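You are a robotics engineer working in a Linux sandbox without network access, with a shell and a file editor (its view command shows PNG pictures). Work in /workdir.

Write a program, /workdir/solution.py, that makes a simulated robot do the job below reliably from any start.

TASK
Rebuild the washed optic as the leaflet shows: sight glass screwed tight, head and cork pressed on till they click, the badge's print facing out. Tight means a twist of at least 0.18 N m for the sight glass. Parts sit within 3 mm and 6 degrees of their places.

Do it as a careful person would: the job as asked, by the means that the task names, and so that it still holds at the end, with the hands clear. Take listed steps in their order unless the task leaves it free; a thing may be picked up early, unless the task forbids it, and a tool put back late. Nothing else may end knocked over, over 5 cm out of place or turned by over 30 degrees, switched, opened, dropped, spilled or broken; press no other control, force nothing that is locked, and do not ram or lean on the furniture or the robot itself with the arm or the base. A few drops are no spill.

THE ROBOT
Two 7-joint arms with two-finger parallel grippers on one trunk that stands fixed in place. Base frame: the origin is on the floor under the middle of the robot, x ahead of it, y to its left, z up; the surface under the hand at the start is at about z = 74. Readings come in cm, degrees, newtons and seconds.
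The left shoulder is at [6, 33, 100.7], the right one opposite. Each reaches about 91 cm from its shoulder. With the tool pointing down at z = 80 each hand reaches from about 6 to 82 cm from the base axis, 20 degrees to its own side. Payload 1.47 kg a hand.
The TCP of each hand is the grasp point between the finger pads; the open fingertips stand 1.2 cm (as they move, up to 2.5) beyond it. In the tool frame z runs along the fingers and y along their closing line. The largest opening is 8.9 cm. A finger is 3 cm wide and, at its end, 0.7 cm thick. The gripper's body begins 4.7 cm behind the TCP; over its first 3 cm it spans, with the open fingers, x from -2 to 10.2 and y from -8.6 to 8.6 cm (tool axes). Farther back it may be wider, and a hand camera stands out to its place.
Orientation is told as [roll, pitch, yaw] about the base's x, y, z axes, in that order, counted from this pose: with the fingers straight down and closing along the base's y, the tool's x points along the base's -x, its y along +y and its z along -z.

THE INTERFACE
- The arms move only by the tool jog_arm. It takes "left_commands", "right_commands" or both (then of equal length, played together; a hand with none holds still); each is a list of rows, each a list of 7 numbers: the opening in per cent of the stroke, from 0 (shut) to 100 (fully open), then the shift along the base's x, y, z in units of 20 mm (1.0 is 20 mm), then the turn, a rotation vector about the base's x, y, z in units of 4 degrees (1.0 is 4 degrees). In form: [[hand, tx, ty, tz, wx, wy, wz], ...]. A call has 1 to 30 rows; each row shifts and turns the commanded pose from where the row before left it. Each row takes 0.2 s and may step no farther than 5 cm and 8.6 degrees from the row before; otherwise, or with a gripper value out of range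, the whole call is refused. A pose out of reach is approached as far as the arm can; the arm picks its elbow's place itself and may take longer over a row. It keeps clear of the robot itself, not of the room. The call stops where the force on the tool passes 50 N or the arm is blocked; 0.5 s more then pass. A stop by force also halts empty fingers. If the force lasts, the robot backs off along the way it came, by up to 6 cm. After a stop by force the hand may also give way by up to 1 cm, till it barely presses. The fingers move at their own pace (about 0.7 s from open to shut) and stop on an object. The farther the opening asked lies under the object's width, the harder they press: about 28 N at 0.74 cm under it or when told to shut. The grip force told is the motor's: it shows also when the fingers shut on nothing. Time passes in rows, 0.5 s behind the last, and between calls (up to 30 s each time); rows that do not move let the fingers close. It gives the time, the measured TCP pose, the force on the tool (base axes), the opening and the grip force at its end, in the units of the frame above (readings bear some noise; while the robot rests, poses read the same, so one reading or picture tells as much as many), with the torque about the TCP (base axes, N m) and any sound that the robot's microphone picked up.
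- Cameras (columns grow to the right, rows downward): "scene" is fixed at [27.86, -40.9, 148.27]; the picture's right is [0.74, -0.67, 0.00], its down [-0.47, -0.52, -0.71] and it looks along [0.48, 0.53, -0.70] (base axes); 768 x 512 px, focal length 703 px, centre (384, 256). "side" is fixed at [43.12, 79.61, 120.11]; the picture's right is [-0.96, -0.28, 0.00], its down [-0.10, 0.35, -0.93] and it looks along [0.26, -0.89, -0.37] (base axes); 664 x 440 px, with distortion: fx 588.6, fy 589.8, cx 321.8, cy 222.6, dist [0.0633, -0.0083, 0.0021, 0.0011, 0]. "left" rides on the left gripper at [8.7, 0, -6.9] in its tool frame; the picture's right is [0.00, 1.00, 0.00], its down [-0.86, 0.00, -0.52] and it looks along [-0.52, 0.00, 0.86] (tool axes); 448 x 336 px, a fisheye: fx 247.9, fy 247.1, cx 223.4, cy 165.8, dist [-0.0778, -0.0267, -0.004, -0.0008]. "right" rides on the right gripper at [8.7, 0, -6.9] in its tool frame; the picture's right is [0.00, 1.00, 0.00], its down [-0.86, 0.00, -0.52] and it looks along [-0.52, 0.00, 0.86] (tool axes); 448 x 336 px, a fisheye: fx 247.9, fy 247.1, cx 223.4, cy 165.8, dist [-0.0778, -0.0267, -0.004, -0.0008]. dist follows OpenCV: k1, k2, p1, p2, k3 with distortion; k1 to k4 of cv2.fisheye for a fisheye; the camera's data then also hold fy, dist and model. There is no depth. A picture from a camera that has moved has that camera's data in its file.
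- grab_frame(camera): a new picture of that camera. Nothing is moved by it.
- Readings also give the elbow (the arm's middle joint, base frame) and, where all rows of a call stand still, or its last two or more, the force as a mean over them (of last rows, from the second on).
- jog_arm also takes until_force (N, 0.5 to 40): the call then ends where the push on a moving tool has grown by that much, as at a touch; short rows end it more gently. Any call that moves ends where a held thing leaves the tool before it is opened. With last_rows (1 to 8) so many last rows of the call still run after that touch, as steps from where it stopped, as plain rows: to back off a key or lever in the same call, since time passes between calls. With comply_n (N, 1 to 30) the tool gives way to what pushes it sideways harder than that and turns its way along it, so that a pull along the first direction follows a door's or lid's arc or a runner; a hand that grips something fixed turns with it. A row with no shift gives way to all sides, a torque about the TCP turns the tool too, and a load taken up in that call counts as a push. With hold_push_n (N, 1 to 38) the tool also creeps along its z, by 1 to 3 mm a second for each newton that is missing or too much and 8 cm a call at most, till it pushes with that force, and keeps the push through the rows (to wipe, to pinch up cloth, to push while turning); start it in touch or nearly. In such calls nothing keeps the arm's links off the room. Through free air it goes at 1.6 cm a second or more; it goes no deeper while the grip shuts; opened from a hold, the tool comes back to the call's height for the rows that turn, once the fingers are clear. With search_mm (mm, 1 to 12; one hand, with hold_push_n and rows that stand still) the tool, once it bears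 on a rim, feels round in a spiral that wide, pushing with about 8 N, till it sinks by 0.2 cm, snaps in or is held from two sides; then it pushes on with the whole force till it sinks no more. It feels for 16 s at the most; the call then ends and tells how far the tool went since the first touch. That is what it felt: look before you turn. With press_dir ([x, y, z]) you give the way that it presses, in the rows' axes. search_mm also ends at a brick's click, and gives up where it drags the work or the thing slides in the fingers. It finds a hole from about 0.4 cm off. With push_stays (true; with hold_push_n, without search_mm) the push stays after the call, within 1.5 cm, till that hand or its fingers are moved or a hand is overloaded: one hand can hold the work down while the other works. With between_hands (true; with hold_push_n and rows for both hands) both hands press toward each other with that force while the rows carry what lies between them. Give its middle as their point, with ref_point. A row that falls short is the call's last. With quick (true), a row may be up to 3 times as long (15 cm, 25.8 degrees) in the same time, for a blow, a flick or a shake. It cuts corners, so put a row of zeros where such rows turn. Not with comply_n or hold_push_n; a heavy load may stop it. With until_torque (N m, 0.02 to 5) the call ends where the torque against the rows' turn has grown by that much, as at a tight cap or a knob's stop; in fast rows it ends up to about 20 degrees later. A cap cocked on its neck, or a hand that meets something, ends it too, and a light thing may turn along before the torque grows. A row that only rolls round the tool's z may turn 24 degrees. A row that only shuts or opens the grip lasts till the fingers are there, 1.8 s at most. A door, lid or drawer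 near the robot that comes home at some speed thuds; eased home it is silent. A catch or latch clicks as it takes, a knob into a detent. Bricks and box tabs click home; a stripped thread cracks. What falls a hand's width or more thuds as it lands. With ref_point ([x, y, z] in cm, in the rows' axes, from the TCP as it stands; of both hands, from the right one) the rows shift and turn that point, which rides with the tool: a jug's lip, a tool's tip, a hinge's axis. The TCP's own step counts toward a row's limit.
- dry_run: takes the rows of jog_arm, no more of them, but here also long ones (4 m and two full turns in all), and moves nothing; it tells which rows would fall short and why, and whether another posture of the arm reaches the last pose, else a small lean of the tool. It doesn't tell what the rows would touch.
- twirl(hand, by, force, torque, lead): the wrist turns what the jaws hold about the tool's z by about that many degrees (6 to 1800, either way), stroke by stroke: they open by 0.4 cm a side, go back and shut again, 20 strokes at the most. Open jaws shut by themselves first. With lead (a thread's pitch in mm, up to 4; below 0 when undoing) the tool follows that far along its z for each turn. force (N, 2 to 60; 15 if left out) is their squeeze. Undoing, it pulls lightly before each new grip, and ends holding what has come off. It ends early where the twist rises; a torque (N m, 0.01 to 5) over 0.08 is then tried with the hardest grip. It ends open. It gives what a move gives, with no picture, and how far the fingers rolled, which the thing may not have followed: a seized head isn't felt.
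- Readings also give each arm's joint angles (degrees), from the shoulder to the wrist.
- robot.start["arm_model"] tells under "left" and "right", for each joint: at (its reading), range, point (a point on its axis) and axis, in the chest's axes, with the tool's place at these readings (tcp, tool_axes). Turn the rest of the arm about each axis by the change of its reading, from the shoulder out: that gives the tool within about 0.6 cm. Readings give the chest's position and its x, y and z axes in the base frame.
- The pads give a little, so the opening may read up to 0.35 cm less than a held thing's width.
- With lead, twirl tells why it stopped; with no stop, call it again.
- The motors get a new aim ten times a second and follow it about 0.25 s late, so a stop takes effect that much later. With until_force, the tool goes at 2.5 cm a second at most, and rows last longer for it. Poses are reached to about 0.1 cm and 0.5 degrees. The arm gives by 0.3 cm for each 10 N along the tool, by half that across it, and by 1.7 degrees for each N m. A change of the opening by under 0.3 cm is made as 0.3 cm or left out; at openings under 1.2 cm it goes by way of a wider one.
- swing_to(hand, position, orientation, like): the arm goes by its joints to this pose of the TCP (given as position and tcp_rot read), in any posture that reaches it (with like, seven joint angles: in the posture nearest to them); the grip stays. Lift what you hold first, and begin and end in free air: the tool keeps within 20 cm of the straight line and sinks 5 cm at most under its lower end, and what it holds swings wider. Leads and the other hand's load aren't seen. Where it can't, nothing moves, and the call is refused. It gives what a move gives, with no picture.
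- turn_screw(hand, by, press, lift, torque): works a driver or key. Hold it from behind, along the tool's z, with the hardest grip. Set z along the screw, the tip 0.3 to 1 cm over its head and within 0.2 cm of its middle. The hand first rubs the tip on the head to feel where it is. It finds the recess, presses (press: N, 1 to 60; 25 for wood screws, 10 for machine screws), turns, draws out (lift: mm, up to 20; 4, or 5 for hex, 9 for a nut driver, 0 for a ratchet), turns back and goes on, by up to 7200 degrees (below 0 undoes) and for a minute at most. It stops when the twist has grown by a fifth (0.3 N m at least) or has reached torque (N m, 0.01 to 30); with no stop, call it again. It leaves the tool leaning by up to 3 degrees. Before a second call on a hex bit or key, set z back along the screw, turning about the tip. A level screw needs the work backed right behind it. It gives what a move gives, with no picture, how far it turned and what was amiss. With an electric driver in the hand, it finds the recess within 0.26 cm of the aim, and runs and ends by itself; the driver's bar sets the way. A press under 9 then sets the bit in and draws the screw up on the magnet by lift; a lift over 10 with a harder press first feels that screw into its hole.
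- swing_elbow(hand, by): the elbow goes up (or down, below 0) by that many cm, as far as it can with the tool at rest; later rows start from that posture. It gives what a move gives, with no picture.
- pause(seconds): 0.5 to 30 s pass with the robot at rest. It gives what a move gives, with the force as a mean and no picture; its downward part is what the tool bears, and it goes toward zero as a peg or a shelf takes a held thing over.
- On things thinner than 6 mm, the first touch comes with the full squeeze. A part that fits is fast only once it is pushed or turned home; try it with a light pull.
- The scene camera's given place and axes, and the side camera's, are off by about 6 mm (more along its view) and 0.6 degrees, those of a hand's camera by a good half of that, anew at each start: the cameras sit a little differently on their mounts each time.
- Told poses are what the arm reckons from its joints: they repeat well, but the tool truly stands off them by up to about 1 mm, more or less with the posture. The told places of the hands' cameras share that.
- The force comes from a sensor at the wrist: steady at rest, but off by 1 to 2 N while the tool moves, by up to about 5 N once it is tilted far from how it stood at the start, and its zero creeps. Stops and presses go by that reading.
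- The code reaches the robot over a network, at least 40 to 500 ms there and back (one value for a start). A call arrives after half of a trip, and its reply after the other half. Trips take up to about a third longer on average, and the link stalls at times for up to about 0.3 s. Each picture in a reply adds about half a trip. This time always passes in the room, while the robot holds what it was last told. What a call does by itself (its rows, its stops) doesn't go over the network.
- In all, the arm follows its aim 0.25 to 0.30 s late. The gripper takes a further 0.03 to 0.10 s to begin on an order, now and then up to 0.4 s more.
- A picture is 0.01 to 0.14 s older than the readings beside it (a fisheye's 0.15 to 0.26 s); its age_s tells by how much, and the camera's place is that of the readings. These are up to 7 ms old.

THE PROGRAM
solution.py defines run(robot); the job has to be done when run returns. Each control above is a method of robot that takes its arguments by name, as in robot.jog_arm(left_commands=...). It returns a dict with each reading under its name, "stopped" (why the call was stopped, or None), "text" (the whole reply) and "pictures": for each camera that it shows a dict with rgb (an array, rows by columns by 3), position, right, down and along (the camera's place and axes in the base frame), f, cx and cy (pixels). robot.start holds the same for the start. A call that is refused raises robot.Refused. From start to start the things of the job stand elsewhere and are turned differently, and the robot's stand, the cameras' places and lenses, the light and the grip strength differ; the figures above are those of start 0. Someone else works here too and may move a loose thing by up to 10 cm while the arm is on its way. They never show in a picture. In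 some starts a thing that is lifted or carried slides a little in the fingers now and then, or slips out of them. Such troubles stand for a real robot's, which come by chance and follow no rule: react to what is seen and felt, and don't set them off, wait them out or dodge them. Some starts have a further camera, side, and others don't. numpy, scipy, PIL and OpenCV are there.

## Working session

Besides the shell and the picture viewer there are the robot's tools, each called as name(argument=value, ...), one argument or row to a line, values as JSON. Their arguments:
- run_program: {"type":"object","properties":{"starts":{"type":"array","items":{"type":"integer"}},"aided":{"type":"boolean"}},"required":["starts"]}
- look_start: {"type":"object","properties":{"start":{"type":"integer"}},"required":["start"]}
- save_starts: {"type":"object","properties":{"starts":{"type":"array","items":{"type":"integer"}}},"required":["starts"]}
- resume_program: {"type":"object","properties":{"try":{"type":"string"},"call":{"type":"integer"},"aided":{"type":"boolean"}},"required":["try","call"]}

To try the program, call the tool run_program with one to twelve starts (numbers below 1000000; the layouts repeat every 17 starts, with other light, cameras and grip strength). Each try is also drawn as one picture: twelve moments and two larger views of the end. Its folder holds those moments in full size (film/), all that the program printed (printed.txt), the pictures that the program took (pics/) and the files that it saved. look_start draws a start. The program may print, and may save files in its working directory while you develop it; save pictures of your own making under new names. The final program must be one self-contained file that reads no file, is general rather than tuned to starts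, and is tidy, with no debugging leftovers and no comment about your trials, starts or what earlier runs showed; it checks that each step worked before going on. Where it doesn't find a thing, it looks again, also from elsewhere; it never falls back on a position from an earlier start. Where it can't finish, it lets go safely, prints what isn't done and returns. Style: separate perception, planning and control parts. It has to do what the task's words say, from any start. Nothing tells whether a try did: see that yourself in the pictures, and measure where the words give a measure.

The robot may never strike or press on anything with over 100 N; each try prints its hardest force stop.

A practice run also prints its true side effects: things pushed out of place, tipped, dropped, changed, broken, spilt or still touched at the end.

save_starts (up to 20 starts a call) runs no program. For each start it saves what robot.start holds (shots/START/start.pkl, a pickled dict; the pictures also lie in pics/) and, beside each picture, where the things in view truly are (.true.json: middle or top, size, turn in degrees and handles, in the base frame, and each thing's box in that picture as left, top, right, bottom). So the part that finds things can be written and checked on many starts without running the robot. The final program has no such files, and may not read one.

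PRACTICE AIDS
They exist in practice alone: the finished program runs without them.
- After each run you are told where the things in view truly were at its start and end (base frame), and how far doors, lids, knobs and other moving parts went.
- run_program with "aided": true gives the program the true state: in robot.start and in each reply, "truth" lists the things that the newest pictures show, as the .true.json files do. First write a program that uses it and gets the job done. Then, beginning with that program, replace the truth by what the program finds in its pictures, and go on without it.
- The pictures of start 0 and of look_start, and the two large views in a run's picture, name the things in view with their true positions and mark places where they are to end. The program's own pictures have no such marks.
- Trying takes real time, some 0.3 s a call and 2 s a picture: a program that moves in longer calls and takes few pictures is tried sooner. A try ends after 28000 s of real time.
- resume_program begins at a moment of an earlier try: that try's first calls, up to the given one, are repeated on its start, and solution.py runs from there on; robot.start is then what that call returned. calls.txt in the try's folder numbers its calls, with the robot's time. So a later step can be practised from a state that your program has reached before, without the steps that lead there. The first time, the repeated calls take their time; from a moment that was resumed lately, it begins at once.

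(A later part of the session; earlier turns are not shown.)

run_program(
  starts=[8,63,64,65,66,67],
  aided=true,
)

```text
start 8: the program ran to its end; ended at 555 s after 311 calls; force stops 0; side effects: none; picture: runs/060_start8/film.png
truly, at the start (base frame, cm): sealing ring middle [58.7, 6.8, 77.1], turned 79.0 degrees; valve spindle middle [64.5, 0.0, 78.3], turned 90.0 degrees; coil spring middle [58.7, 0.0, 77.7], turned 90.0 degrees; measure badge middle [64.5, 5.6, 76.2], turned -90.0 degrees; sight glass middle [67.8, -5.4, 76.1], turned 64.0 degrees; optic head middle [68.1, -15.6, 76.2], turned 18.0 degrees; cork sleeve middle [51.0, -3.4, 75.2], turned 94.0 degrees; thumb nut middle [57.0, 35.0, 91.2], turned -90.0 degrees; top cover middle [57.0, 40.0, 90.5], turned -90.0 degrees; tasting glass middle [53.0, -40.5, 77.5], turned 90.0 degrees; thumb nut middle [57.0, 45.0, 91.2], turned -90.0 degrees; steel barrel middle [57.0, 40.0, 83.7], turned -90.0 degrees; tasting glass middle [61.8, -40.5, 77.5], turned 90.0 degrees; piston middle [57.0, 40.0, 87.6], turned -90.0 degrees; valve cage middle [57.0, 40.0, 78.7], turned -90.0 degrees
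truly, at the end (base frame, cm): sealing ring middle [56.4, -12.0, 81.8], turned 167.0 degrees; valve spindle middle [56.5, -11.9, 82.1], turned 90.0 degrees; coil spring middle [56.5, -11.9, 83.5], turned 90.0 degrees; measure badge middle [52.0, -12.0, 81.7], turned -90.0 degrees; sight glass middle [56.5, -12.0, 84.1], turned 96.0 degrees; optic head middle [56.5, -12.0, 87.7], turned 108.0 degrees; cork sleeve middle [56.5, -12.0, 88.4], turned 173.0 degrees; thumb nut middle [57.0, 45.0, 91.2], turned -90.0 degrees; top cover middle [57.0, 40.0, 90.5], turned -90.0 degrees; thumb nut middle [57.0, 35.0, 91.2], turned -90.0 degrees; steel barrel middle [57.0, 40.0, 83.7], turned -90.0 degrees; piston middle [57.0, 40.0, 87.6], turned -90.0 degrees; tasting glass middle [53.0, -40.5, 77.5], turned 90.0 degrees; valve cage middle [57.0, 40.0, 78.7], turned -90.0 degrees
555s taps {'cork': 3} ['ring lean 19', 'The optic is rebuilt.']

start 63: the program ran to its end; ended at 847 s after 462 calls; force stops 0; side effects: none; picture: runs/060_start63/film.png
truly, at the start (base frame, cm): sealing ring middle [63.5, 14.5, 77.1], turned 80.0 degrees; valve spindle middle [69.5, 10.0, 78.3], turned 90.0 degrees; coil spring middle [63.7, 10.0, 77.7], turned 90.0 degrees; measure badge middle [69.5, 15.6, 76.2], turned -90.0 degrees; sight glass middle [54.9, -12.5, 76.1], turned -45.0 degrees; optic head middle [77.3, 10.9, 76.2], turned -114.0 degrees; cork sleeve middle [71.2, 2.1, 75.2], turned 166.0 degrees; thumb nut middle [62.0, 45.0, 91.2], turned -90.0 degrees; top cover middle [62.0, 50.0, 90.5], turned -90.0 degrees; tasting glass middle [58.0, -30.5, 77.5], turned 90.0 degrees; steel barrel middle [62.0, 50.0, 83.7], turned -90.0 degrees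; piston middle [62.0, 50.0, 87.6], turned -90.0 degrees; thumb nut middle [62.0, 55.0, 91.2], turned -90.0 degrees
truly, at the end (base frame, cm): sealing ring middle [61.5, -2.0, 81.8], turned -17.0 degrees; valve spindle middle [61.5, -2.0, 82.1], turned 89.0 degrees; coil spring middle [61.5, -1.9, 83.5], turned 90.0 degrees; measure badge middle [56.9, -2.0, 81.7], turned -90.0 degrees; sight glass middle [61.5, -2.0, 84.1], turned -83.0 degrees; optic head middle [61.5, -2.0, 87.7], turned -116.0 degrees; cork sleeve middle [61.5, -2.0, 88.4], turned 16.0 degrees; thumb nut middle [62.0, 55.0, 91.2], turned -90.0 degrees; top cover middle [62.0, 50.0, 90.5], turned -90.0 degrees; thumb nut middle [62.0, 45.0, 91.2], turned -90.0 degrees; steel barrel middle [62.0, 50.0, 83.7], turned -90.0 degrees; piston middle [62.0, 50.0, 87.6], turned -90.0 degrees
847s taps {'spindle': 13, 'cork': 3} ['Once more: the fingers have missed the head.', 'Once more: the head is not where it was.', 'Once more: the cork has been moved.', 'The optic is rebuilt.']

start 64: the program ran to its end; ended at 816 s after 439 calls; force stops 0; side effects: none; picture: runs/060_start64/film.png
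truly, at the start (base frame, cm): sealing ring middle [64.3, 20.5, 77.2], turned 83.0 degrees; valve spindle middle [69.5, 15.0, 78.3], turned 90.0 degrees; coil spring middle [63.7, 15.0, 77.7], turned 90.0 degrees; measure badge middle [69.5, 20.6, 76.2], turned -90.0 degrees; sight glass middle [76.4, 7.4, 76.1], turned 106.0 degrees; optic head middle [75.1, -1.7, 76.2], turned 54.0 degrees; cork sleeve middle [70.0, -16.9, 75.2], turned -146.0 degrees; thumb nut middle [62.0, 50.0, 91.2], turned -90.0 degrees; top cover middle [62.0, 55.0, 90.5], turned -90.0 degrees; tasting glass middle [58.0, -25.5, 77.5], turned 90.0 degrees
truly, at the end (base frame, cm): sealing ring middle [61.6, 2.9, 81.8], turned 75.0 degrees; valve spindle middle [61.5, 3.0, 82.1], turned 90.0 degrees; coil spring middle [61.5, 3.0, 83.5], turned 90.0 degrees; measure badge middle [56.9, 2.9, 81.7], turned -90.0 degrees; sight glass middle [61.5, 3.0, 84.1], turned 97.0 degrees; optic head middle [61.5, 3.0, 87.7], turned 177.0 degrees; cork sleeve middle [61.5, 3.0, 88.4], turned -54.0 degrees; thumb nut middle [62.0, 50.0, 91.2], turned -90.0 degrees; thumb nut middle [62.0, 60.0, 91.2], turned -90.0 degrees; top cover middle [62.0, 55.0, 90.5], turned -90.0 degrees; steel barrel middle [62.0, 55.0, 83.7], turned -90.0 degrees; piston middle [62.0, 55.0, 87.6], turned -90.0 degrees
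816s taps {'cork': 2, 'badge': 1} ['Once more: the fingers have missed the sight glass.', 'Once more: the sight glass has been moved.', 'The optic is rebuilt.']

start 65: the program ran to its end; ended at 795 s after 360 calls; force stops 0; side effects: none; picture: runs/060_start65/film.png
truly, at the start (base frame, cm): sealing ring middle [63.3, 10.6, 77.2], turned 93.0 degrees; valve spindle middle [69.5, 5.0, 78.3], turned 90.0 degrees; coil spring middle [63.7, 5.0, 77.7], turned 90.0 degrees; measure badge middle [69.5, 10.6, 76.2], turned -90.0 degrees; sight glass middle [45.6, 6.0, 76.1], turned -170.0 degrees; optic head middle [70.4, -3.0, 76.2], turned 16.0 degrees; cork sleeve middle [46.6, -2.1, 75.2], turned 76.0 degrees; thumb nut middle [62.0, 40.0, 91.2], turned -90.0 degrees; top cover middle [62.0, 45.0, 90.5], turned -90.0 degrees; tasting glass middle [58.0, -35.5, 77.5], turned 90.0 degrees; thumb nut middle [62.0, 50.0, 91.2], turned -90.0 degrees; steel barrel middle [62.0, 45.0, 83.7], turned -90.0 degrees; piston middle [62.0, 45.0, 87.6], turned -90.0 degrees; tasting glass middle [66.8, -35.5, 77.5], turned 90.0 degrees
truly, at the end (base frame, cm): sealing ring middle [61.5, -7.0, 81.8], turned 98.0 degrees; valve spindle middle [61.5, -7.0, 82.1], turned 90.0 degrees; coil spring middle [61.5, -7.0, 83.5], turned 90.0 degrees; measure badge middle [56.9, -7.0, 81.7], turned -90.0 degrees; sight glass middle [61.5, -7.0, 84.1], turned -172.0 degrees; optic head middle [61.5, -7.0, 87.7], turned 12.0 degrees; cork sleeve middle [61.5, -7.0, 88.4], turned 76.0 degrees; thumb nut middle [62.0, 50.0, 91.2], turned -90.0 degrees; top cover middle [62.0, 45.0, 90.5], turned -90.0 degrees; thumb nut middle [62.0, 40.0, 91.2],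 turned -90.0 degrees; steel barrel middle [62.0, 45.0, 83.7], turned -90.0 degrees; piston middle [62.0, 45.0, 87.6], turned -90.0 degrees
794s taps {'cork': 1} ['Once more: the fingers have missed the head.', 'Once more: the head has been moved.', 'The optic is rebuilt.']

start 66: the program ran to its end; ended at 743 s after 388 calls; force stops 0; side effects: none; picture: runs/060_start66/film.png
truly, at the start (base frame, cm): sealing ring middle [69.8, 20.5, 77.1], turned 70.0 degrees; valve spindle middle [74.5, 15.0, 78.3], turned 90.0 degrees; coil spring middle [68.7, 15.0, 77.7], turned 90.0 degrees; measure badge middle [74.5, 20.6, 76.2], turned -90.0 degrees; sight glass middle [51.6, -13.2, 76.1], turned -165.0 degrees; optic head middle [75.6, -17.3, 76.2], turned -149.0 degrees; cork sleeve middle [77.7, -1.4, 75.2], turned 118.0 degrees; tasting glass middle [63.0, -25.5, 77.5], turned 90.0 degrees; thumb nut middle [67.0, 50.0, 91.2], turned -90.0 degrees; tasting glass middle [71.8, -25.5, 77.5], turned 90.0 degrees; top cover middle [67.0, 55.0, 90.5], turned -90.0 degrees
truly, at the end (base frame, cm): sealing ring middle [66.5, 3.0, 81.8], turned -97.0 degrees; valve spindle middle [66.5, 3.0, 82.1], turned 90.0 degrees; coil spring middle [66.4, 3.0, 83.5], turned 90.0 degrees; measure badge middle [61.9, 3.0, 81.7], turned -90.0 degrees; sight glass middle [66.5, 3.0, 84.1], turned -172.0 degrees; optic head middle [66.5, 3.0, 87.7], turned -57.0 degrees; cork sleeve middle [66.5, 3.0, 88.4], turned -131.0 degrees; thumb nut middle [67.0, 50.0, 91.2], turned -90.0 degrees; top cover middle [67.0, 55.0, 90.5], turned -90.0 degrees
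743s taps {'badge': 3} ['search', 'The optic is rebuilt.']

start 67: the program ran to its end; ended at 790 s after 387 calls; force stops 0; side effects: none; picture: runs/060_start67/film.png
truly, at the start (base frame, cm): sealing ring middle [58.2, 10.9, 77.2], turned 98.0 degrees; valve spindle middle [64.5, 5.0, 78.3], turned 90.0 degrees; coil spring middle [58.7, 5.0, 77.7], turned 90.0 degrees; measure badge middle [64.5, 10.6, 76.2], turned -90.0 degrees; sight glass middle [60.8, -16.5, 76.1], turned 149.0 degrees; optic head middle [65.3, -25.7, 76.2], turned -158.0 degrees; cork sleeve middle [44.9, -21.0, 75.2], turned 144.0 degrees; tasting glass middle [53.0, -35.5, 77.5], turned 90.0 degrees; thumb nut middle [57.0, 40.0, 91.2], turned -90.0 degrees; tasting glass middle [61.8, -35.5, 77.5], turned 90.0 degrees; top cover middle [57.0, 45.0, 90.5], turned -90.0 degrees; tasting glass middle [70.6, -35.5, 77.5], turned 90.0 degrees; scrap tray middle [71.5, 26.0, 75.3], turned -90.0 degrees; steel barrel middle [57.0, 45.0, 83.7], turned -90.0 degrees; piston middle [57.0, 45.0, 87.6], turned -90.0 degrees; thumb nut middle [57.0, 50.0, 91.2], turned -90.0 degrees
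truly, at the end (base frame, cm): sealing ring middle [56.6, -7.0, 81.8], turned 104.0 degrees; valve spindle middle [56.5, -7.0, 82.1], turned 90.0 degrees; coil spring middle [56.5, -7.1, 83.5], turned 90.0 degrees; measure badge middle [51.9, -7.0, 81.7], turned -90.0 degrees; sight glass middle [56.5, -7.0, 84.1], turned 56.0 degrees; optic head middle [56.5, -7.0, 87.7], turned -96.0 degrees; cork sleeve middle [56.5, -7.0, 88.4], turned -177.0 degrees; thumb nut middle [57.0, 50.0, 91.2], turned -90.0 degrees; top cover middle [57.0, 45.0, 90.5], turned -90.0 degrees; thumb nut middle [57.0, 40.0, 91.2], turned -90.0 degrees; steel barrel middle [57.0, 45.0, 83.7], turned -90.0 degrees; piston middle [57.0, 45.0, 87.6], turned -90.0 degrees; valve cage middle [57.0, 45.0, 78.7], turned -90.0 degrees; tasting glass middle [53.0, -35.5, 77.5], turned 90.0 degrees; flight board middle [56.0, -60.0, 75.1], turned -90.0 degrees
790s taps {'cork': 1, 'badge': 3} ['SLID badge [ 0.17 -0.03  0.43]', 'search', 'The optic is rebuilt.']
```

```bash
cd /workdir && cat mk.sh && wc src/* && cat src/a_head.py src/b_solids.py src/b_shapes.py src/c_view.py
```

```text
#!/bin/bash
# mk.sh dev [extra line] | final
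cd /workdir
S="src/a_head.py src/b_solids.py src/b_shapes.py src/c_view.py src/c_world.py src/d_plan.py src/e_control.py src/f_job.py"
if [ "$1" = final ]; then cat $S > solution.py; else cat $S spy.py tail.py > solution.py; echo "$2" >> solution.py; fi
python -m py_compile solution.py && wc -l solution.py
   65   239  1838 src/a_head.py
  146  1150  9010 src/b_shapes.py
  152   693  5731 src/b_solids.py
  261  1449 13635 src/c_view.py
  251  1593 13709 src/c_world.py
  296  1735 13958 src/d_plan.py
  140   639  6343 src/e_control.py
  506  2277 22465 src/f_job.py
 1817  9775 86689 total
"""Rebuild the spirit optic on its stand as the leaflet shows.

The file has four parts: the shapes of the things, perception (pictures to
places), planning (places to poses) and control (poses to moves), and then the
job, which takes the leaflet's steps in their order and checks each of them.
Lengths are in cm, angles in degrees and forces in newtons, in the base frame.
"""
from contextlib import suppress
from copy import copy
from dataclasses import dataclass, field, replace
from itertools import combinations, product

import cv2
import numpy as np
from scipy import ndimage
from scipy.spatial import cKDTree
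from scipy.spatial.transform import Rotation

UP = np.array([0.0, 0.0, 1.0])


class Trouble(Exception):
    """The job cannot be carried on."""


class OutOfReach(Trouble):
    """No lean of the hand gets it to a place."""


class Mishap(Trouble):
    """A step went amiss and may be begun again."""


def heading(degrees):
    """The level unit vector that points this way."""
    return np.array([np.cos(np.radians(degrees)), np.sin(np.radians(degrees)), 0.0])


def bearing(vector):
    return np.degrees(np.arctan2(vector[1], vector[0]))


def turned(rotation_vector):
    return Rotation.from_rotvec(rotation_vector, degrees=True).as_matrix()


def toppled(way, lean):
    """The attitude of a thing that has tipped over its own x, by this lean and this way."""
    return turned(way * UP) @ turned([0.0, lean, 0.0])


def at_height(point, z):
    return np.array([point[0], point[1], z])


def level_distance(a, b):
    return float(np.hypot(a[0] - b[0], a[1] - b[1]))


def tilt_of(axis):
    """The level rotation vector that takes the vertical to this upward axis."""
    across = np.cross(UP, axis)
    size = np.linalg.norm(across)
    return across / max(size, 1e-9) * np.degrees(np.arctan2(size, axis[2]))


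# --------------------------------------------------------------------------
# Shapes
# --------------------------------------------------------------------------

@dataclass(frozen=True)
class Cone:
    """An upright cylinder or cut cone, with a bore if one is given."""
    radii: tuple
    heights: tuple
    side: str
    top: str
    bore: float = 0.0
    at: tuple = (0.0, 0.0)
    inside: str = "hole"

    @property
    def bounds(self):
        reach = max(self.radii)
        return (np.array([self.at[0] - reach, self.at[1] - reach, self.heights[0]]),
                np.array([self.at[0] + reach, self.at[1] + reach, self.heights[1]]))

    def shifted(self, x, y, z):
        return replace(self, at=(self.at[0] + x, self.at[1] + y), heights=tuple(np.add(self.heights, z)))

    def hits(self, origin, rays):
        """For each face: how far the rays go to it, which of them meet it, and its paint."""
        x, y, z = origin - [*self.at, 0.0]
        u, v, w = rays.T
        low, high = self.heights
        slope = (self.radii[1] - self.radii[0]) / (high - low)
        walls = [(self.radii[0] + slope * (z - low), slope, -1.0, self.side)]
        if self.bore:
            walls.append((self.bore, 0.0, 1.0, self.inside))
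        for radius, slope, sign, paint in walls:
            a = u * u + v * v - (slope * w) ** 2
            b = x * u + y * v - radius * slope * w
            far = (sign * np.sqrt(b * b - a * (x * x + y * y - radius * radius)) - b) / a
            yield far, (z + far * w > low) & (z + far * w < high), paint
        for radius, height in zip(self.radii, self.heights):
            far = (height - z) / w
            out = np.hypot(x + far * u, y + far * v)
            yield far, (out < radius) & (out >= self.bore), self.top


@dataclass(frozen=True)
class Box:
    x: tuple
    y: tuple
    heights: tuple
    side: str
    top: str

    @property
    def bounds(self):
        return np.sort([self.x, self.y, self.heights]).T

    def shifted(self, x, y, z):
        return replace(self, x=tuple(np.add(self.x, x)), y=tuple(np.add(self.y, y)),
                       heights=tuple(np.add(self.heights, z)))

    def hits(self, origin, rays):
        first, second = ((corner - origin)[:, None] / rays.T for corner in self.bounds)
        enter = np.minimum(first, second)
        far = enter.max(axis=0)
        met = far < np.maximum(first, second).min(axis=0)
        yield far, met & (enter[2] < far), self.side
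        yield far, met & (enter[2] == far), self.top


def rod(radius, low, high, side, top=None, **more):
    return Cone((radius, radius), (low, high), side, top or side, **more)


@dataclass(frozen=True)
class Body:
    """A shape (a tuple of solids) at a place."""
    shape: tuple
    position: np.ndarray
    matrix: np.ndarray = field(default_factory=lambda: np.eye(3))

    @property
    def axis(self):
        return self.matrix[:, 2]

    @property
    def yaw(self):
        return bearing(self.matrix[:, 0])

    @property
    def lean(self):
        return np.linalg.norm(tilt_of(self.axis))

    @property
    def lies(self):
        return self.lean > 45.0

    @property
    def middle(self):
        return self.corners().mean(axis=0)

    def to_base(self, points):
        return self.position + np.asarray(points) @ self.matrix.T

    def to_own(self, points):
        return (np.asarray(points) - self.position) @ self.matrix

    def moved(self, shift=(0.0, 0.0, 0.0), turn=(0.0, 0.0, 0.0), pivot=None):
        pivot, turn = self.position if pivot is None else pivot, turned(turn)
        return Body(self.shape, pivot + turn @ (self.position - pivot) + shift, turn @ self.matrix)

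    def corners(self):
        return self.to_base([corner for solid in self.shape
                             for corner in product(*zip(*solid.bounds))])

    def skin(self, cell=0.5):
        """Points on the top of each solid, about one cell apart."""
        points = []
        for solid in self.shape:
            low, high = solid.bounds
            spans = (np.linspace(a, b, int((b - a) / cell) + 2) for a, b in zip(low[:2], high[:2]))
            top = np.array(list(product(*spans, [high[2]])))
            if isinstance(solid, Cone):
                top = top[np.linalg.norm(top[:, :2] - solid.at, axis=1) < max(solid.radii) + 0.15]
            points.extend(top)
        return self.to_base(points)

    def distance(self, points):
        """How far the nearest of these points is from the boxes around the solids; below 0 inside."""
        points = self.to_own(points)
        nearest = np.inf
        for low, high in (solid.bounds for solid in self.shape):
            out = np.maximum(low - points, points - high)
            gaps = np.linalg.norm(out.clip(min=0.0), axis=1) + out.max(axis=1).clip(max=0.0)
            nearest = gaps.min(initial=nearest)
        return nearest

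    def cast(self, origin, rays):
        """How far each ray goes to this body (inf for a miss) and the paint that it meets."""
        origin, rays = self.to_own(origin), rays @ self.matrix
        depth, paints = np.full(len(rays), np.inf), np.zeros(len(rays), int)
        for solid in self.shape:
            low, high = solid.bounds
            middle = (low + high) / 2 - origin
            limit = middle @ middle - np.sum((high - low) ** 2) / 4
            near = np.flatnonzero(rays @ middle > (np.sqrt(limit) if limit > 0 else -np.inf))
            with np.errstate(invalid="ignore", divide="ignore"):
                for far, met, paint in solid.hits(origin, rays[near]):
                    met &= (far > 0) & (far < depth[near])
                    depth[near[met]], paints[near[met]] = far[met], PAINT_NUMBER[paint]
        return depth, paints



# Colours as shares of the red, green and blue of the bare bar top.
PAINTS = {
    "bar": (1.0, 1.0, 1.0), "hole": (0.05, 0.05, 0.05), "finger": (0.2, 0.2, 0.22),
    "board": (1.0, 0.93, 0.85), "board side": (0.54, 0.42, 0.26), "shaded board": (0.8, 0.74, 0.68),
    "green": (0.35, 0.47, 0.59), "green side": (0.16, 0.2, 0.17),
    "grey": (0.33, 0.38, 0.51), "grey side": (0.24, 0.22, 0.18),
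    "steel": (0.95, 1.12, 1.5), "steel side": (0.55, 0.55, 0.55), "coil": (0.62, 0.7, 0.88),
    "white": (1.03, 1.25, 1.68), "white side": (0.72, 0.74, 0.84),
    "red": (0.85, 0.39, 0.43), "red side": (0.42, 0.15, 0.09),
    "cork": (1.19, 1.12, 1.0), "cork side": (0.75, 0.62, 0.43), "bore": (0.36, 0.27, 0.13),
    "veiled": (0.52, 0.52, 0.6), "pane": (0.82, 0.85, 0.92), "dimmed": (0.74, 0.74, 0.78),
    "shaded grey": (0.24, 0.26, 0.32), "print": (0.6, 0.57, 0.33), "lit print": (1.38, 1.44, 0.91),
    "ink": (0.85, 0.86, 0.55), "tube": (0.92, 0.96, 1.06), "stem": (0.74, 0.84, 0.98),
}
PAINT_NUMBER = {name: number for number, name in enumerate(PAINTS)}
COLOURS = np.array(list(PAINTS.values()), np.float32)

# The stand, about the axis of its cup, with the badge's slot towards -x.
RIM, FLOOR, SLOT_X, SLOT_TOP, SLOT_FLOOR = 8.5, 7.5, -4.62, 7.2, 6.0
STAND = (
    Box((-4.0, 6.5), (-5.0, 5.0), (0.0, 0.65), "green side", "green"),
    *(rod(0.33, 0.65, 0.8, "steel", at=at) for at in product((-3.05, 5.5), (-4.02, 4.02))),
    Box((4.3, 5.4), (-1.0, 1.0), (0.65, 7.0), "green side", "green"),
    Box((2.2, 4.3), (-1.0, 1.0), (6.0, 7.0), "green side", "green"),
    rod(2.4, 6.0, FLOOR, "grey side", "grey", bore=0.43),
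    rod(0.6, 6.0, 6.2, "hole"),
    rod(2.4, FLOOR, RIM, "grey side", "grey", bore=1.91),
    Box((-4.05, -2.2), (-0.56, 0.56), (5.6, 6.1), "grey side", "grey"),
    Box((-5.2, -4.05), (-2.25, 2.25), (5.6, SLOT_TOP), "grey side", "grey"),
    Box((SLOT_X - 0.21, SLOT_X + 0.21), (-1.9, 1.9), (SLOT_TOP, SLOT_TOP + 0.01), "hole", "hole"),
)

# The tray, about the post that the ring lies on.
TRAY_TOP, POST_TOP, POST_RADIUS = 2.2, 3.0, 1.53
TRAY = (
    Box((-2.82, 8.36), (-8.33, 2.83), (0.0, TRAY_TOP), "board side", "board"),
    rod(POST_RADIUS, TRAY_TOP, POST_TOP, "board side", "board"),
    *(rod(0.3, TRAY_TOP, TRAY_TOP + 0.15, "steel", at=at) for at in ((-2.2, 2.1), (7.65, -7.7))),
)

# The parts, each about the middle of its foot. The badge's print faces -x.
RING_SHAPE = (rod(1.8, 0.0, 0.5, "red side", "red", bore=1.35, inside="red side"),)
SPINDLE_SHAPE = (rod(0.3, 0.0, 7.6, "steel side", "steel"), rod(0.8, 3.2, 3.7, "white side", "white"))
SPRING_SHAPE = (rod(0.6, 0.0, 3.0, "coil"),)
GLASS_SHAPE = (rod(1.58, 0.0, 0.01, "dimmed"),
               rod(1.78, 0.0, 0.55, "grey side", bore=1.58, inside="grey side"),
               rod(2.0, 0.55, 1.27, "grey side", "veiled", bore=1.58, inside="grey side"),
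               rod(1.8, 4.19, 4.2, "pane", bore=1.52, inside="pane"))
HEAD_SHAPE = (rod(2.17, 0.0, 1.1, "grey side"), Cone((2.17, 1.65), (1.1, 1.5), "shaded grey", "grey"),
              Cone((1.65, 0.57), (1.5, 1.85), "grey", "grey"), rod(0.57, 1.85, 4.37, "steel side", "steel"))
CORK_SHAPE = (Cone((1.1, 0.94), (0.0, 2.4), "cork side", "cork", bore=0.6, inside="bore"),)
BADGE_SHAPE = (Box((-0.15, -0.14), (-1.8, 1.8), (0.0, 3.4), "print", "grey side"),
               Box((-0.14, 0.15), (-1.8, 1.8), (0.0, 3.4), "grey side", "grey side"))

TASTER_RADIUS, TASTER_HEIGHT = 2.45, 7.0


@dataclass(frozen=True)
class Fallen:
    """A part that lies on its side, with its own -x uppermost."""
    shape: tuple        # as the light then paints it
    rests: tuple        # the ways it can lie: the lean of its axis and the height of its foot
    depth: float        # how far past its axis the fingertips go
    holds: tuple        # how far from its foot the fingers can take it; to set it upright, no less than the first
    like: float         # the least likeness in close pictures
    turns: tuple = (0.0, 180.0)                     # that leave it looking much the same
    spread: tuple = (0.5, 0.5, 0.0, 0.0, 0.0, 10.0)  # of its shifts and turns from a rest

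    def body(self, under, way, rest):
        """As it lies with its middle above this point and its top pointing this way."""
        lean, height = rest
        body = Body(self.shape, under + height * UP, toppled(way, lean))
        return body.moved(at_height(under - body.middle, 0.0))


FALLEN_SPINDLE = Fallen((rod(0.3, 0.0, 7.6, "stem"), rod(0.8, 3.2, 3.7, "white", "white side")),
                        rests=((97.3, 1.27), (81.0, 0.3)), depth=0.45, holds=(6.3, 7.2, 5.3, 1.6, 0.5),
                        like=0.48, spread=(0.5, 0.5, 0.0, 10.0, 10.0, 10.0))
FALLEN_SPRING = Fallen(SPRING_SHAPE, rests=((90.0, 0.6),), depth=0.55, holds=(2.6, 3.1, 0.4), like=0.3, turns=(0.0,))
FALLEN_GLASS = Fallen((rod(1.78, 0.0, 0.55, "grey side", bore=1.58, inside="grey side"),
                       rod(2.0, 0.55, 1.27, "shaded grey", "grey side", bore=1.58, inside="grey side"),
                       rod(1.8, 1.27, 4.2, "tube", bore=1.5, inside="tube")),
                      rests=((95.0, 2.1),), depth=1.2, holds=(3.4, 3.9), like=0.55, turns=(0.0,))
FALLEN_CORK = Fallen((replace(CORK_SHAPE[0], top="cork side"),
                      Cone((0.95, 0.79), (0.05, 2.35), "cork", "cork side", bore=0.78, at=(-0.25, 0.0))),
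                     rests=((93.8, 1.1),), depth=0.7, holds=(2.3, 2.8), like=0.62)
FALLEN_BADGE = Fallen((Box((-0.15, 0.15), (-1.8, 1.8), (0.0, 3.4), "ink", "ink"),
                       Box((-0.16, -0.15), (-1.5, 1.5), (0.3, 3.1), "lit print", "ink"),
                       Box((-0.17, -0.16), (-1.3, 1.3), (1.9, 2.6), "ink", "ink")),
                      rests=((90.0, 0.15),), depth=0.25, holds=(3.1, 3.6, 1.0), like=0.6,
                      turns=(0.0, 90.0, 180.0, 270.0))


@dataclass(frozen=True)
class Part:
    name: str
    shape: tuple
    seat: tuple         # of its foot on the stand
    mouth: float        # how high on the stand its foot first meets what it goes into
    hold: float         # how high above its foot the TCP takes it
    gap: float          # the opening that clears it
    squeeze: float      # the opening asked to hold it
    width: float        # the opening read while it is held
    loose_like: float   # the least likeness in a close picture where it is loose
    seated_like: float  # and where it is seated
    nest: tuple = None  # of its foot on the tray, if it is kept there
    fallen: Fallen = None  # if it can fall over


RING = Part("sealing ring", RING_SHAPE, seat=(0.0, 0.0, FLOOR + 0.05), mouth=RIM, nest=(0.0, 0.0, POST_TOP),
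            hold=2.5, gap=4.6, squeeze=1.6, width=1.9, loose_like=0.62, seated_like=0.6)
SPINDLE = Part("valve spindle", SPINDLE_SHAPE, seat=(0.0, 0.0, 4.3), mouth=FLOOR, nest=(5.8, -5.8, 0.5),
< truncated lines 348-357 >
...seat=(SLOT_X, 0.0, SLOT_FLOOR), mouth=SLOT_TOP, nest=(5.8, -0.2, 0.5),
             hold=4.5, gap=5.0, squeeze=2.8, width=3.6, loose_like=0.55, seated_like=0.48, fallen=FALLEN_BADGE)
PARTS = (RING, SPINDLE, SPRING, GLASS, HEAD, CORK, BADGE)
FULL_TRAY = TRAY + tuple(solid.shifted(*part.nest) for part in (SPINDLE, SPRING, BADGE) for solid in part.shape)

STROKE = 8.9
CAMERA = Box((2.0, 10.4), (-2.5, 2.5), (-12.0, -4.7), "finger", "finger")


def fingertip(width):
    """How far the fingertips stand beyond the TCP at this opening."""
    return float(np.interp(width, (0.0, 2.0, 4.0, 6.0, 7.5, STROKE), (2.46, 2.52, 2.42, 2.12, 1.75, 1.23)))


def gripper(width):
    """The fingers, their links and the gripper's body, in the tool frame."""
    tip, half = fingertip(width), width / 2
    fingers = ((1.5, 0.0, 0.7, 0.0, 2.3), (1.6, 0.1, 1.6, 2.3, 4.2), (1.8, 0.1, 3.7, 4.2, 7.2))
    return (*(Box((-wide, wide), (sign * (half + inner), sign * (half + outer)),
                  (tip - back, tip - front), "finger", "finger")
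              for wide, inner, outer, front, back in fingers for sign in (-1, 1)),
            Box((-2.0, 2.0), (-max(6.0, half + 4.2), max(6.0, half + 4.2)), (-7.7, -4.7), "finger", "finger"),
            Box((-4.0, 4.0), (-6.0, 6.0), (-22.0, -7.7), "finger", "finger"))

# --------------------------------------------------------------------------
# Perception
# --------------------------------------------------------------------------

BLUR = 1.1  # of the hand cameras, in pixels


def smooth(image, sigma):
    return cv2.GaussianBlur(image, (0, 0), sigma, borderType=cv2.BORDER_REPLICATE)


def tones_of(colours):
    """Colours on a scale on which shadows and glints count for little."""
    tones = np.log(colours + np.float32(0.1))
    return tones - np.float32(0.65) * tones.mean(axis=-1, keepdims=True)


class Lens:
    """A hand's fisheye camera, and how far it sits off its told place (cm and degrees)."""

    def __init__(self, picture):
        self.focal = np.array([picture["f"], picture["fy"]])
        self.centre = np.array([picture["cx"], picture["cy"]])
        self.terms = np.append(np.asarray(picture["dist"])[::-1], 1.0)
        self.mount = np.zeros(6)
        height, width = picture["rgb"].shape[:2]
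        pixels = np.stack(np.meshgrid(np.arange(width), np.arange(height)), axis=-1)
        jitter = np.random.default_rng(0).uniform(0.0, 0.5, pixels.shape)
        self.rays = self.rays_of(pixels)
        self.samples = np.stack([self.rays_of(pixels + jitter - 0.5), self.rays_of(pixels + jitter)], axis=2)
        self.lit = self.rays[..., 2] > np.cos(np.radians(54.0))

    def bent(self, angle):
        return angle * np.polyval(self.terms, angle * angle)

    def rays_of(self, pixels):
        flat = (pixels - self.centre) / self.focal
        radius = np.maximum(np.linalg.norm(flat, axis=-1, keepdims=True), 1e-9)
        angles = np.linspace(0.0, 1.25, 500)
        angle = np.interp(radius, self.bent(angles), angles)
        return np.concatenate([flat / radius * np.sin(angle), np.cos(angle)], axis=-1)

    def pixels_of(self, points):
        radius = np.maximum(np.linalg.norm(points[..., :2], axis=-1, keepdims=True), 1e-9)
        angle = np.minimum(np.arctan2(radius, points[..., 2:]), 1.25)
        return self.centre + self.focal * points[..., :2] / radius * self.bent(angle)


class View:
    """A picture of a hand camera, in colours relative to the bar top."""

    def __init__(self, picture, lens, pose, width):
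        self.lens, self.pose = lens, pose
        self.told_place = np.array(picture["position"], float)
        self.told_axes = np.array([picture["right"], picture["down"], picture["along"]]).T
        self.hand = Body(gripper(width), pose.position, pose.matrix)
        place, axes = self.frame()
        coarse = lens.rays[::2, ::2]
        hidden = np.isfinite(self.hand.cast(place, coarse.reshape(-1, 3) @ axes.T)[0])
        hidden = cv2.resize(hidden.reshape(coarse.shape[:2]).astype(np.uint8), lens.lit.shape[::-1])
        hidden[-34:] = 1
        self.open = lens.lit & (hidden == 0)
        self.clear = ndimage.binary_erosion(self.open, iterations=8)
        rgb = np.asarray(picture["rgb"], np.float32)
        warmth = rgb[..., 0] + rgb[..., 1] - 2 * rgb[..., 2]
        wood = self.clear & (warmth > np.median(warmth[self.clear]))
        self.image = rgb / np.median(rgb[wood], axis=0)
        self.tones = tones_of(self.image)

    def softened(self):
        """This view with fine grain and glints evened out."""
        view = copy(self)
        view.image = smooth(self.image, 1.5)
        view.tones = tones_of(view.image)
        return view

    def change(self, older, level):
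        """How much each pixel has changed since the nearest of these older views."""
        old = min(older, key=lambda view: np.linalg.norm(view.told_place - self.told_place))
        place, axes = self.frame()
        rays = self.lens.rays @ axes.T
        pixels = np.float32(old.project(place + rays * (level - place[2]) / rays[..., 2:].clip(max=-0.05)))
        before = cv2.remap(old.tones, pixels, None, cv2.INTER_LINEAR, borderMode=cv2.BORDER_REPLICATE)
        return np.linalg.norm(smooth(self.tones - before, 2.0), axis=2)

    def past(self, bodies):
        """Where the picture looks well past all these bodies."""
        place, axes = self.frame()
        rays = self.lens.rays.reshape(-1, 3) @ axes.T
        met = np.any([np.isfinite(body.cast(place, rays)[0]) for body in bodies], axis=0)
        return ~ndimage.binary_dilation(met.reshape(self.open.shape), iterations=5)

    def frame(self, mount=None):
        mount = self.lens.mount if mount is None else mount
        return self.told_place + self.told_axes @ mount[:3], self.told_axes @ turned(mount[3:])

    def project(self, points, mount=None):
        place, axes = self.frame(mount)
        return self.lens.pixels_of((points - place) @ axes)

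    def sample(self, layer, points):
        """What this layer of the picture holds at these points; 0 where they are not in clear view."""
        pixels = np.moveaxis(self.project(points), -1, 0)[::-1]
        return ndimage.map_coordinates(np.float32(layer * self.clear), pixels, order=1)

    def shows(self, points):
        return self.sample(1.0, points) > 0.5

    def bare(self):
        """Where the picture shows the bar top itself."""
        red, green, blue = np.moveaxis(np.log(smooth(self.image, 1.0) + 0.02), -1, 0)
        wood = (np.abs(blue - red) < 0.22) & (np.abs(green - red) < 0.1) & (green > np.log(0.5))
        return ndimage.binary_erosion(wood, iterations=2)

    def lines(self):
        """How much each pixel is part of a thin dark line."""
        brightness = np.log(self.image + np.float32(0.1)).mean(axis=2)
        return np.clip(10.0 * cv2.morphologyEx(brightness, cv2.MORPH_BLACKHAT, np.ones((5, 5))), 0.0, 1.0)


class Sketch:
    """What a body would look like in a view, within a window of the picture around it."""

    def __init__(self, view, body, hiders=(), ground="bar", mount=None):
        self.view = view
        place, axes = view.frame(mount)
        outline = view.project(body.corners(), mount)
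        size = view.open.shape[::-1]
        left, top = np.clip(outline.min(axis=0).astype(int) - 7, 0, np.subtract(size, 2))
        right, bottom = np.clip(outline.max(axis=0).astype(int) + 8, [left + 2, top + 2], size)
        self.window = np.s_[top:bottom, left:right]
        samples = view.lens.samples[self.window]
        depth, paints = body.cast(place, samples.reshape(-1, 3) @ axes.T)
        paints = np.where(np.isfinite(depth), paints, -1).reshape(samples.shape[:3])
        used = np.unique(paints)
        self.cover = np.stack([(paints == paint).mean(axis=2, dtype=np.float32) for paint in used])
        self.colours = COLOURS[np.where(used < 0, PAINT_NUMBER[ground], used)]
        depth = np.minimum(depth, 1e3).reshape(paints.shape).min(axis=2).astype(np.float32)
        self.near = cv2.erode(depth, cv2.getStructuringElement(cv2.MORPH_ELLIPSE, (9, 9))) < 1e3
        depth = np.minimum(cv2.erode(depth, np.ones((5, 5))), np.where(
            depth < 1e3, depth, cv2.erode(depth, np.ones((9, 9)))))
        rays = view.lens.rays[self.window] @ axes.T
        self.points = body.to_own(place + rays * depth[..., None])
        self.valid = view.open[self.window].copy()
        for hider in hiders:
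            self.valid[self.near] &= hider.cast(place, rays[self.near])[0] > depth[self.near]
        self.valid = ndimage.binary_erosion(self.valid, border_value=1)

    def template(self):
        return tones_of(smooth(np.einsum("khw,kc->hwc", self.cover, self.colours), BLUR))

    def likeness(self):
        """How well the picture shows this body here: 1 at best, about 0 for anything else."""
        used = self.near & self.valid
        if used.sum() < max(20, 0.3 * self.near.sum()):
            return np.nan
        drawn, seen = (tones[used] - tones[used].mean()
                       for tones in (self.template(), self.view.tones[self.window]))
        return float(2 * np.sum(drawn * seen) / (np.sum(drawn ** 2) + np.sum(seen ** 2)))

    def likeness_map(self, reach):
        """The likeness for every shift of the body by up to this many pixels."""
        rows, columns = self.window
        around = np.s_[rows.start:rows.stop + 2 * reach, columns.start:columns.stop + 2 * reach]
        seen = np.pad(self.view.tones, ((reach, reach), (reach, reach), (0, 0)), mode="edge")[around]
        used = np.repeat((self.near & self.valid)[..., None], 3, axis=2).astype(np.float32)
        drawn = self.template()
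        drawn = (drawn - np.sum(drawn * used) / used.sum()) * used
        total = lambda image, kernel: cv2.matchTemplate(image, kernel, cv2.TM_CCORR)
        spread = total(seen * seen, used) - total(seen, used) ** 2 / used.sum()
        return 2 * total(seen, drawn) / (spread + np.sum(drawn ** 2) + 1e-6)

    def misfit(self, blur):
        """Near the body: its points, the drawing's gradient and what the picture has more."""
        image = self.view.image[self.window]
        image = smooth(image, blur) if blur else image
        cover = np.stack([smooth(layer, np.hypot(BLUR, blur)) for layer in self.cover])[..., None]
        colours = self.colours[:, None, None, :] * np.ones_like(cover)
        valid = self.valid[..., None].astype(np.float32)
        for width in (41, 17, 11, 11):
            rest = np.concatenate([image - np.sum(cover * colours, axis=0), np.ones_like(valid)], axis=2)
            for share, colour in zip(cover, colours):
                local = cv2.blur(cv2.blur(rest * share * valid, (width, width)), (5, 5))
                colour += local[..., :3] / (local[..., 3:] + 0.01)
        drawn = np.sum(cover * colours, axis=0)
        gradient = np.stack([np.sum(np.gradient(cover, axis=axis) * colours, axis=0) for axis in (2, 1)], axis=-1)
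        scale = 1.0 / (0.2 + drawn.mean(axis=2, keepdims=True).clip(0.0))
        used = self.near & self.valid
        return self.points[used], (gradient * scale[..., None])[used], ((image - drawn) * scale)[used]


def refine(views, build, spread, hiders=(), ground="bar", blurs=(2.5, 1.2, 0.0)):
    """Find the values, near zero by about spread, for which build(values) fits the views best.

    build gives the body and the camera's mount, or None for the mount as it is known.
    """
    spread = np.asarray(spread, float)
    values = np.zeros(len(spread))
    for blur in blurs:
        for _ in range(5):
            normal, pull = np.diag(spread ** -2), -values * spread ** -2
            body, mount = build(values)
            nudged = [build(values + nudge) for nudge in np.diag(0.01 * spread)]
            flows = []
            for view in views:
                sketch = Sketch(view, body, hiders, ground, mount)
                if not np.any(sketch.near & sketch.valid):
                    continue
                points, gradient, rest = sketch.misfit(blur)
                pixels = view.project(body.to_base(points), mount)
                flow = np.stack([view.project(other.to_base(points), its_mount) - pixels
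                                 for other, its_mount in nudged], axis=-1) / (0.01 * spread)
                slopes = -gradient @ flow
                weights = 12.0 / (1.0 + np.mean(rest ** 2, axis=1) / 0.12 ** 2)
                normal += np.einsum("p,pck,pcl->kl", weights, slopes, slopes, optimize=True)
                pull += np.einsum("p,pck,pc->k", weights, slopes, rest, optimize=True)
                flows.append(flow)
            step = 1.3 * np.linalg.solve(normal, pull)
            travel = max([np.sqrt(np.mean((flow @ step) ** 2)) for flow in flows], default=0.0)
            values = values + step * min(1.0, (1.0 + blur) / max(travel, 1e-9))
            if travel < 0.04 + 0.1 * blur:
                break
    return values


def likeness(views, body, hiders=(), ground="bar"):
    """The body's mean likeness in the views that show it, or 0."""
    scores = np.array([Sketch(view, body, hiders, ground).likeness() for view in views])
    return float(np.nanmean(scores)) if np.isfinite(scores).any() else 0.0


def scan(views, body, half, hiders=(), ground="bar", tile=6.0):
    """The best level shifts of a body, by up to half in x and y, as (likeness, body), best first."""
    cell = 0.15
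    count = int(round(min(tile, 2 * min(half)) / cell))
    tiles = np.ceil(2 * np.asarray(half) / cell / count - 0.01).astype(int)
    shifts = np.stack(np.meshgrid(*((np.arange(n * count) - (n * count - 1) / 2) * cell for n in tiles),
                                  [0.0], indexing="ij"), axis=-1)[:, :, 0]
    middle = body.middle
    scores = np.full((len(views), *shifts.shape[:2]), np.nan, np.float32)
    for view, score in zip(views, scores):
        shown = view.shows(middle + shifts)
        for i, j in product(*map(range, tiles)):
            part = np.s_[i * count:(i + 1) * count, j * count:(j + 1) * count]
            if shown[part].mean() < 0.1:
                continue
            options = shifts[part][shown[part]]
            anchor = options[np.argmin(np.linalg.norm(options - options.mean(axis=0), axis=1))]
            sketch = Sketch(view, body.moved(anchor), hiders, ground)
            if np.isnan(sketch.likeness()):
                continue
            flow = view.project(middle + options) - view.project(middle + anchor)
            reach = int(np.abs(flow).max()) + 2
            score[part][shown[part]] = ndimage.map_coordinates(
                sketch.likeness_map(reach), flow.T[::-1] + reach, order=1)
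    mean = np.nansum(scores, axis=0) / (np.isfinite(scores).sum(axis=0) + 0.25 * (len(views) > 1) + 1e-6)
    peaks = np.argwhere((mean == ndimage.maximum_filter(mean, size=11)) & (mean > 0.05))
    found = [(float(mean[i, j]), body.moved(shifts[i, j])) for i, j in peaks]
    return sorted(found, key=lambda pair: -pair[0])
```

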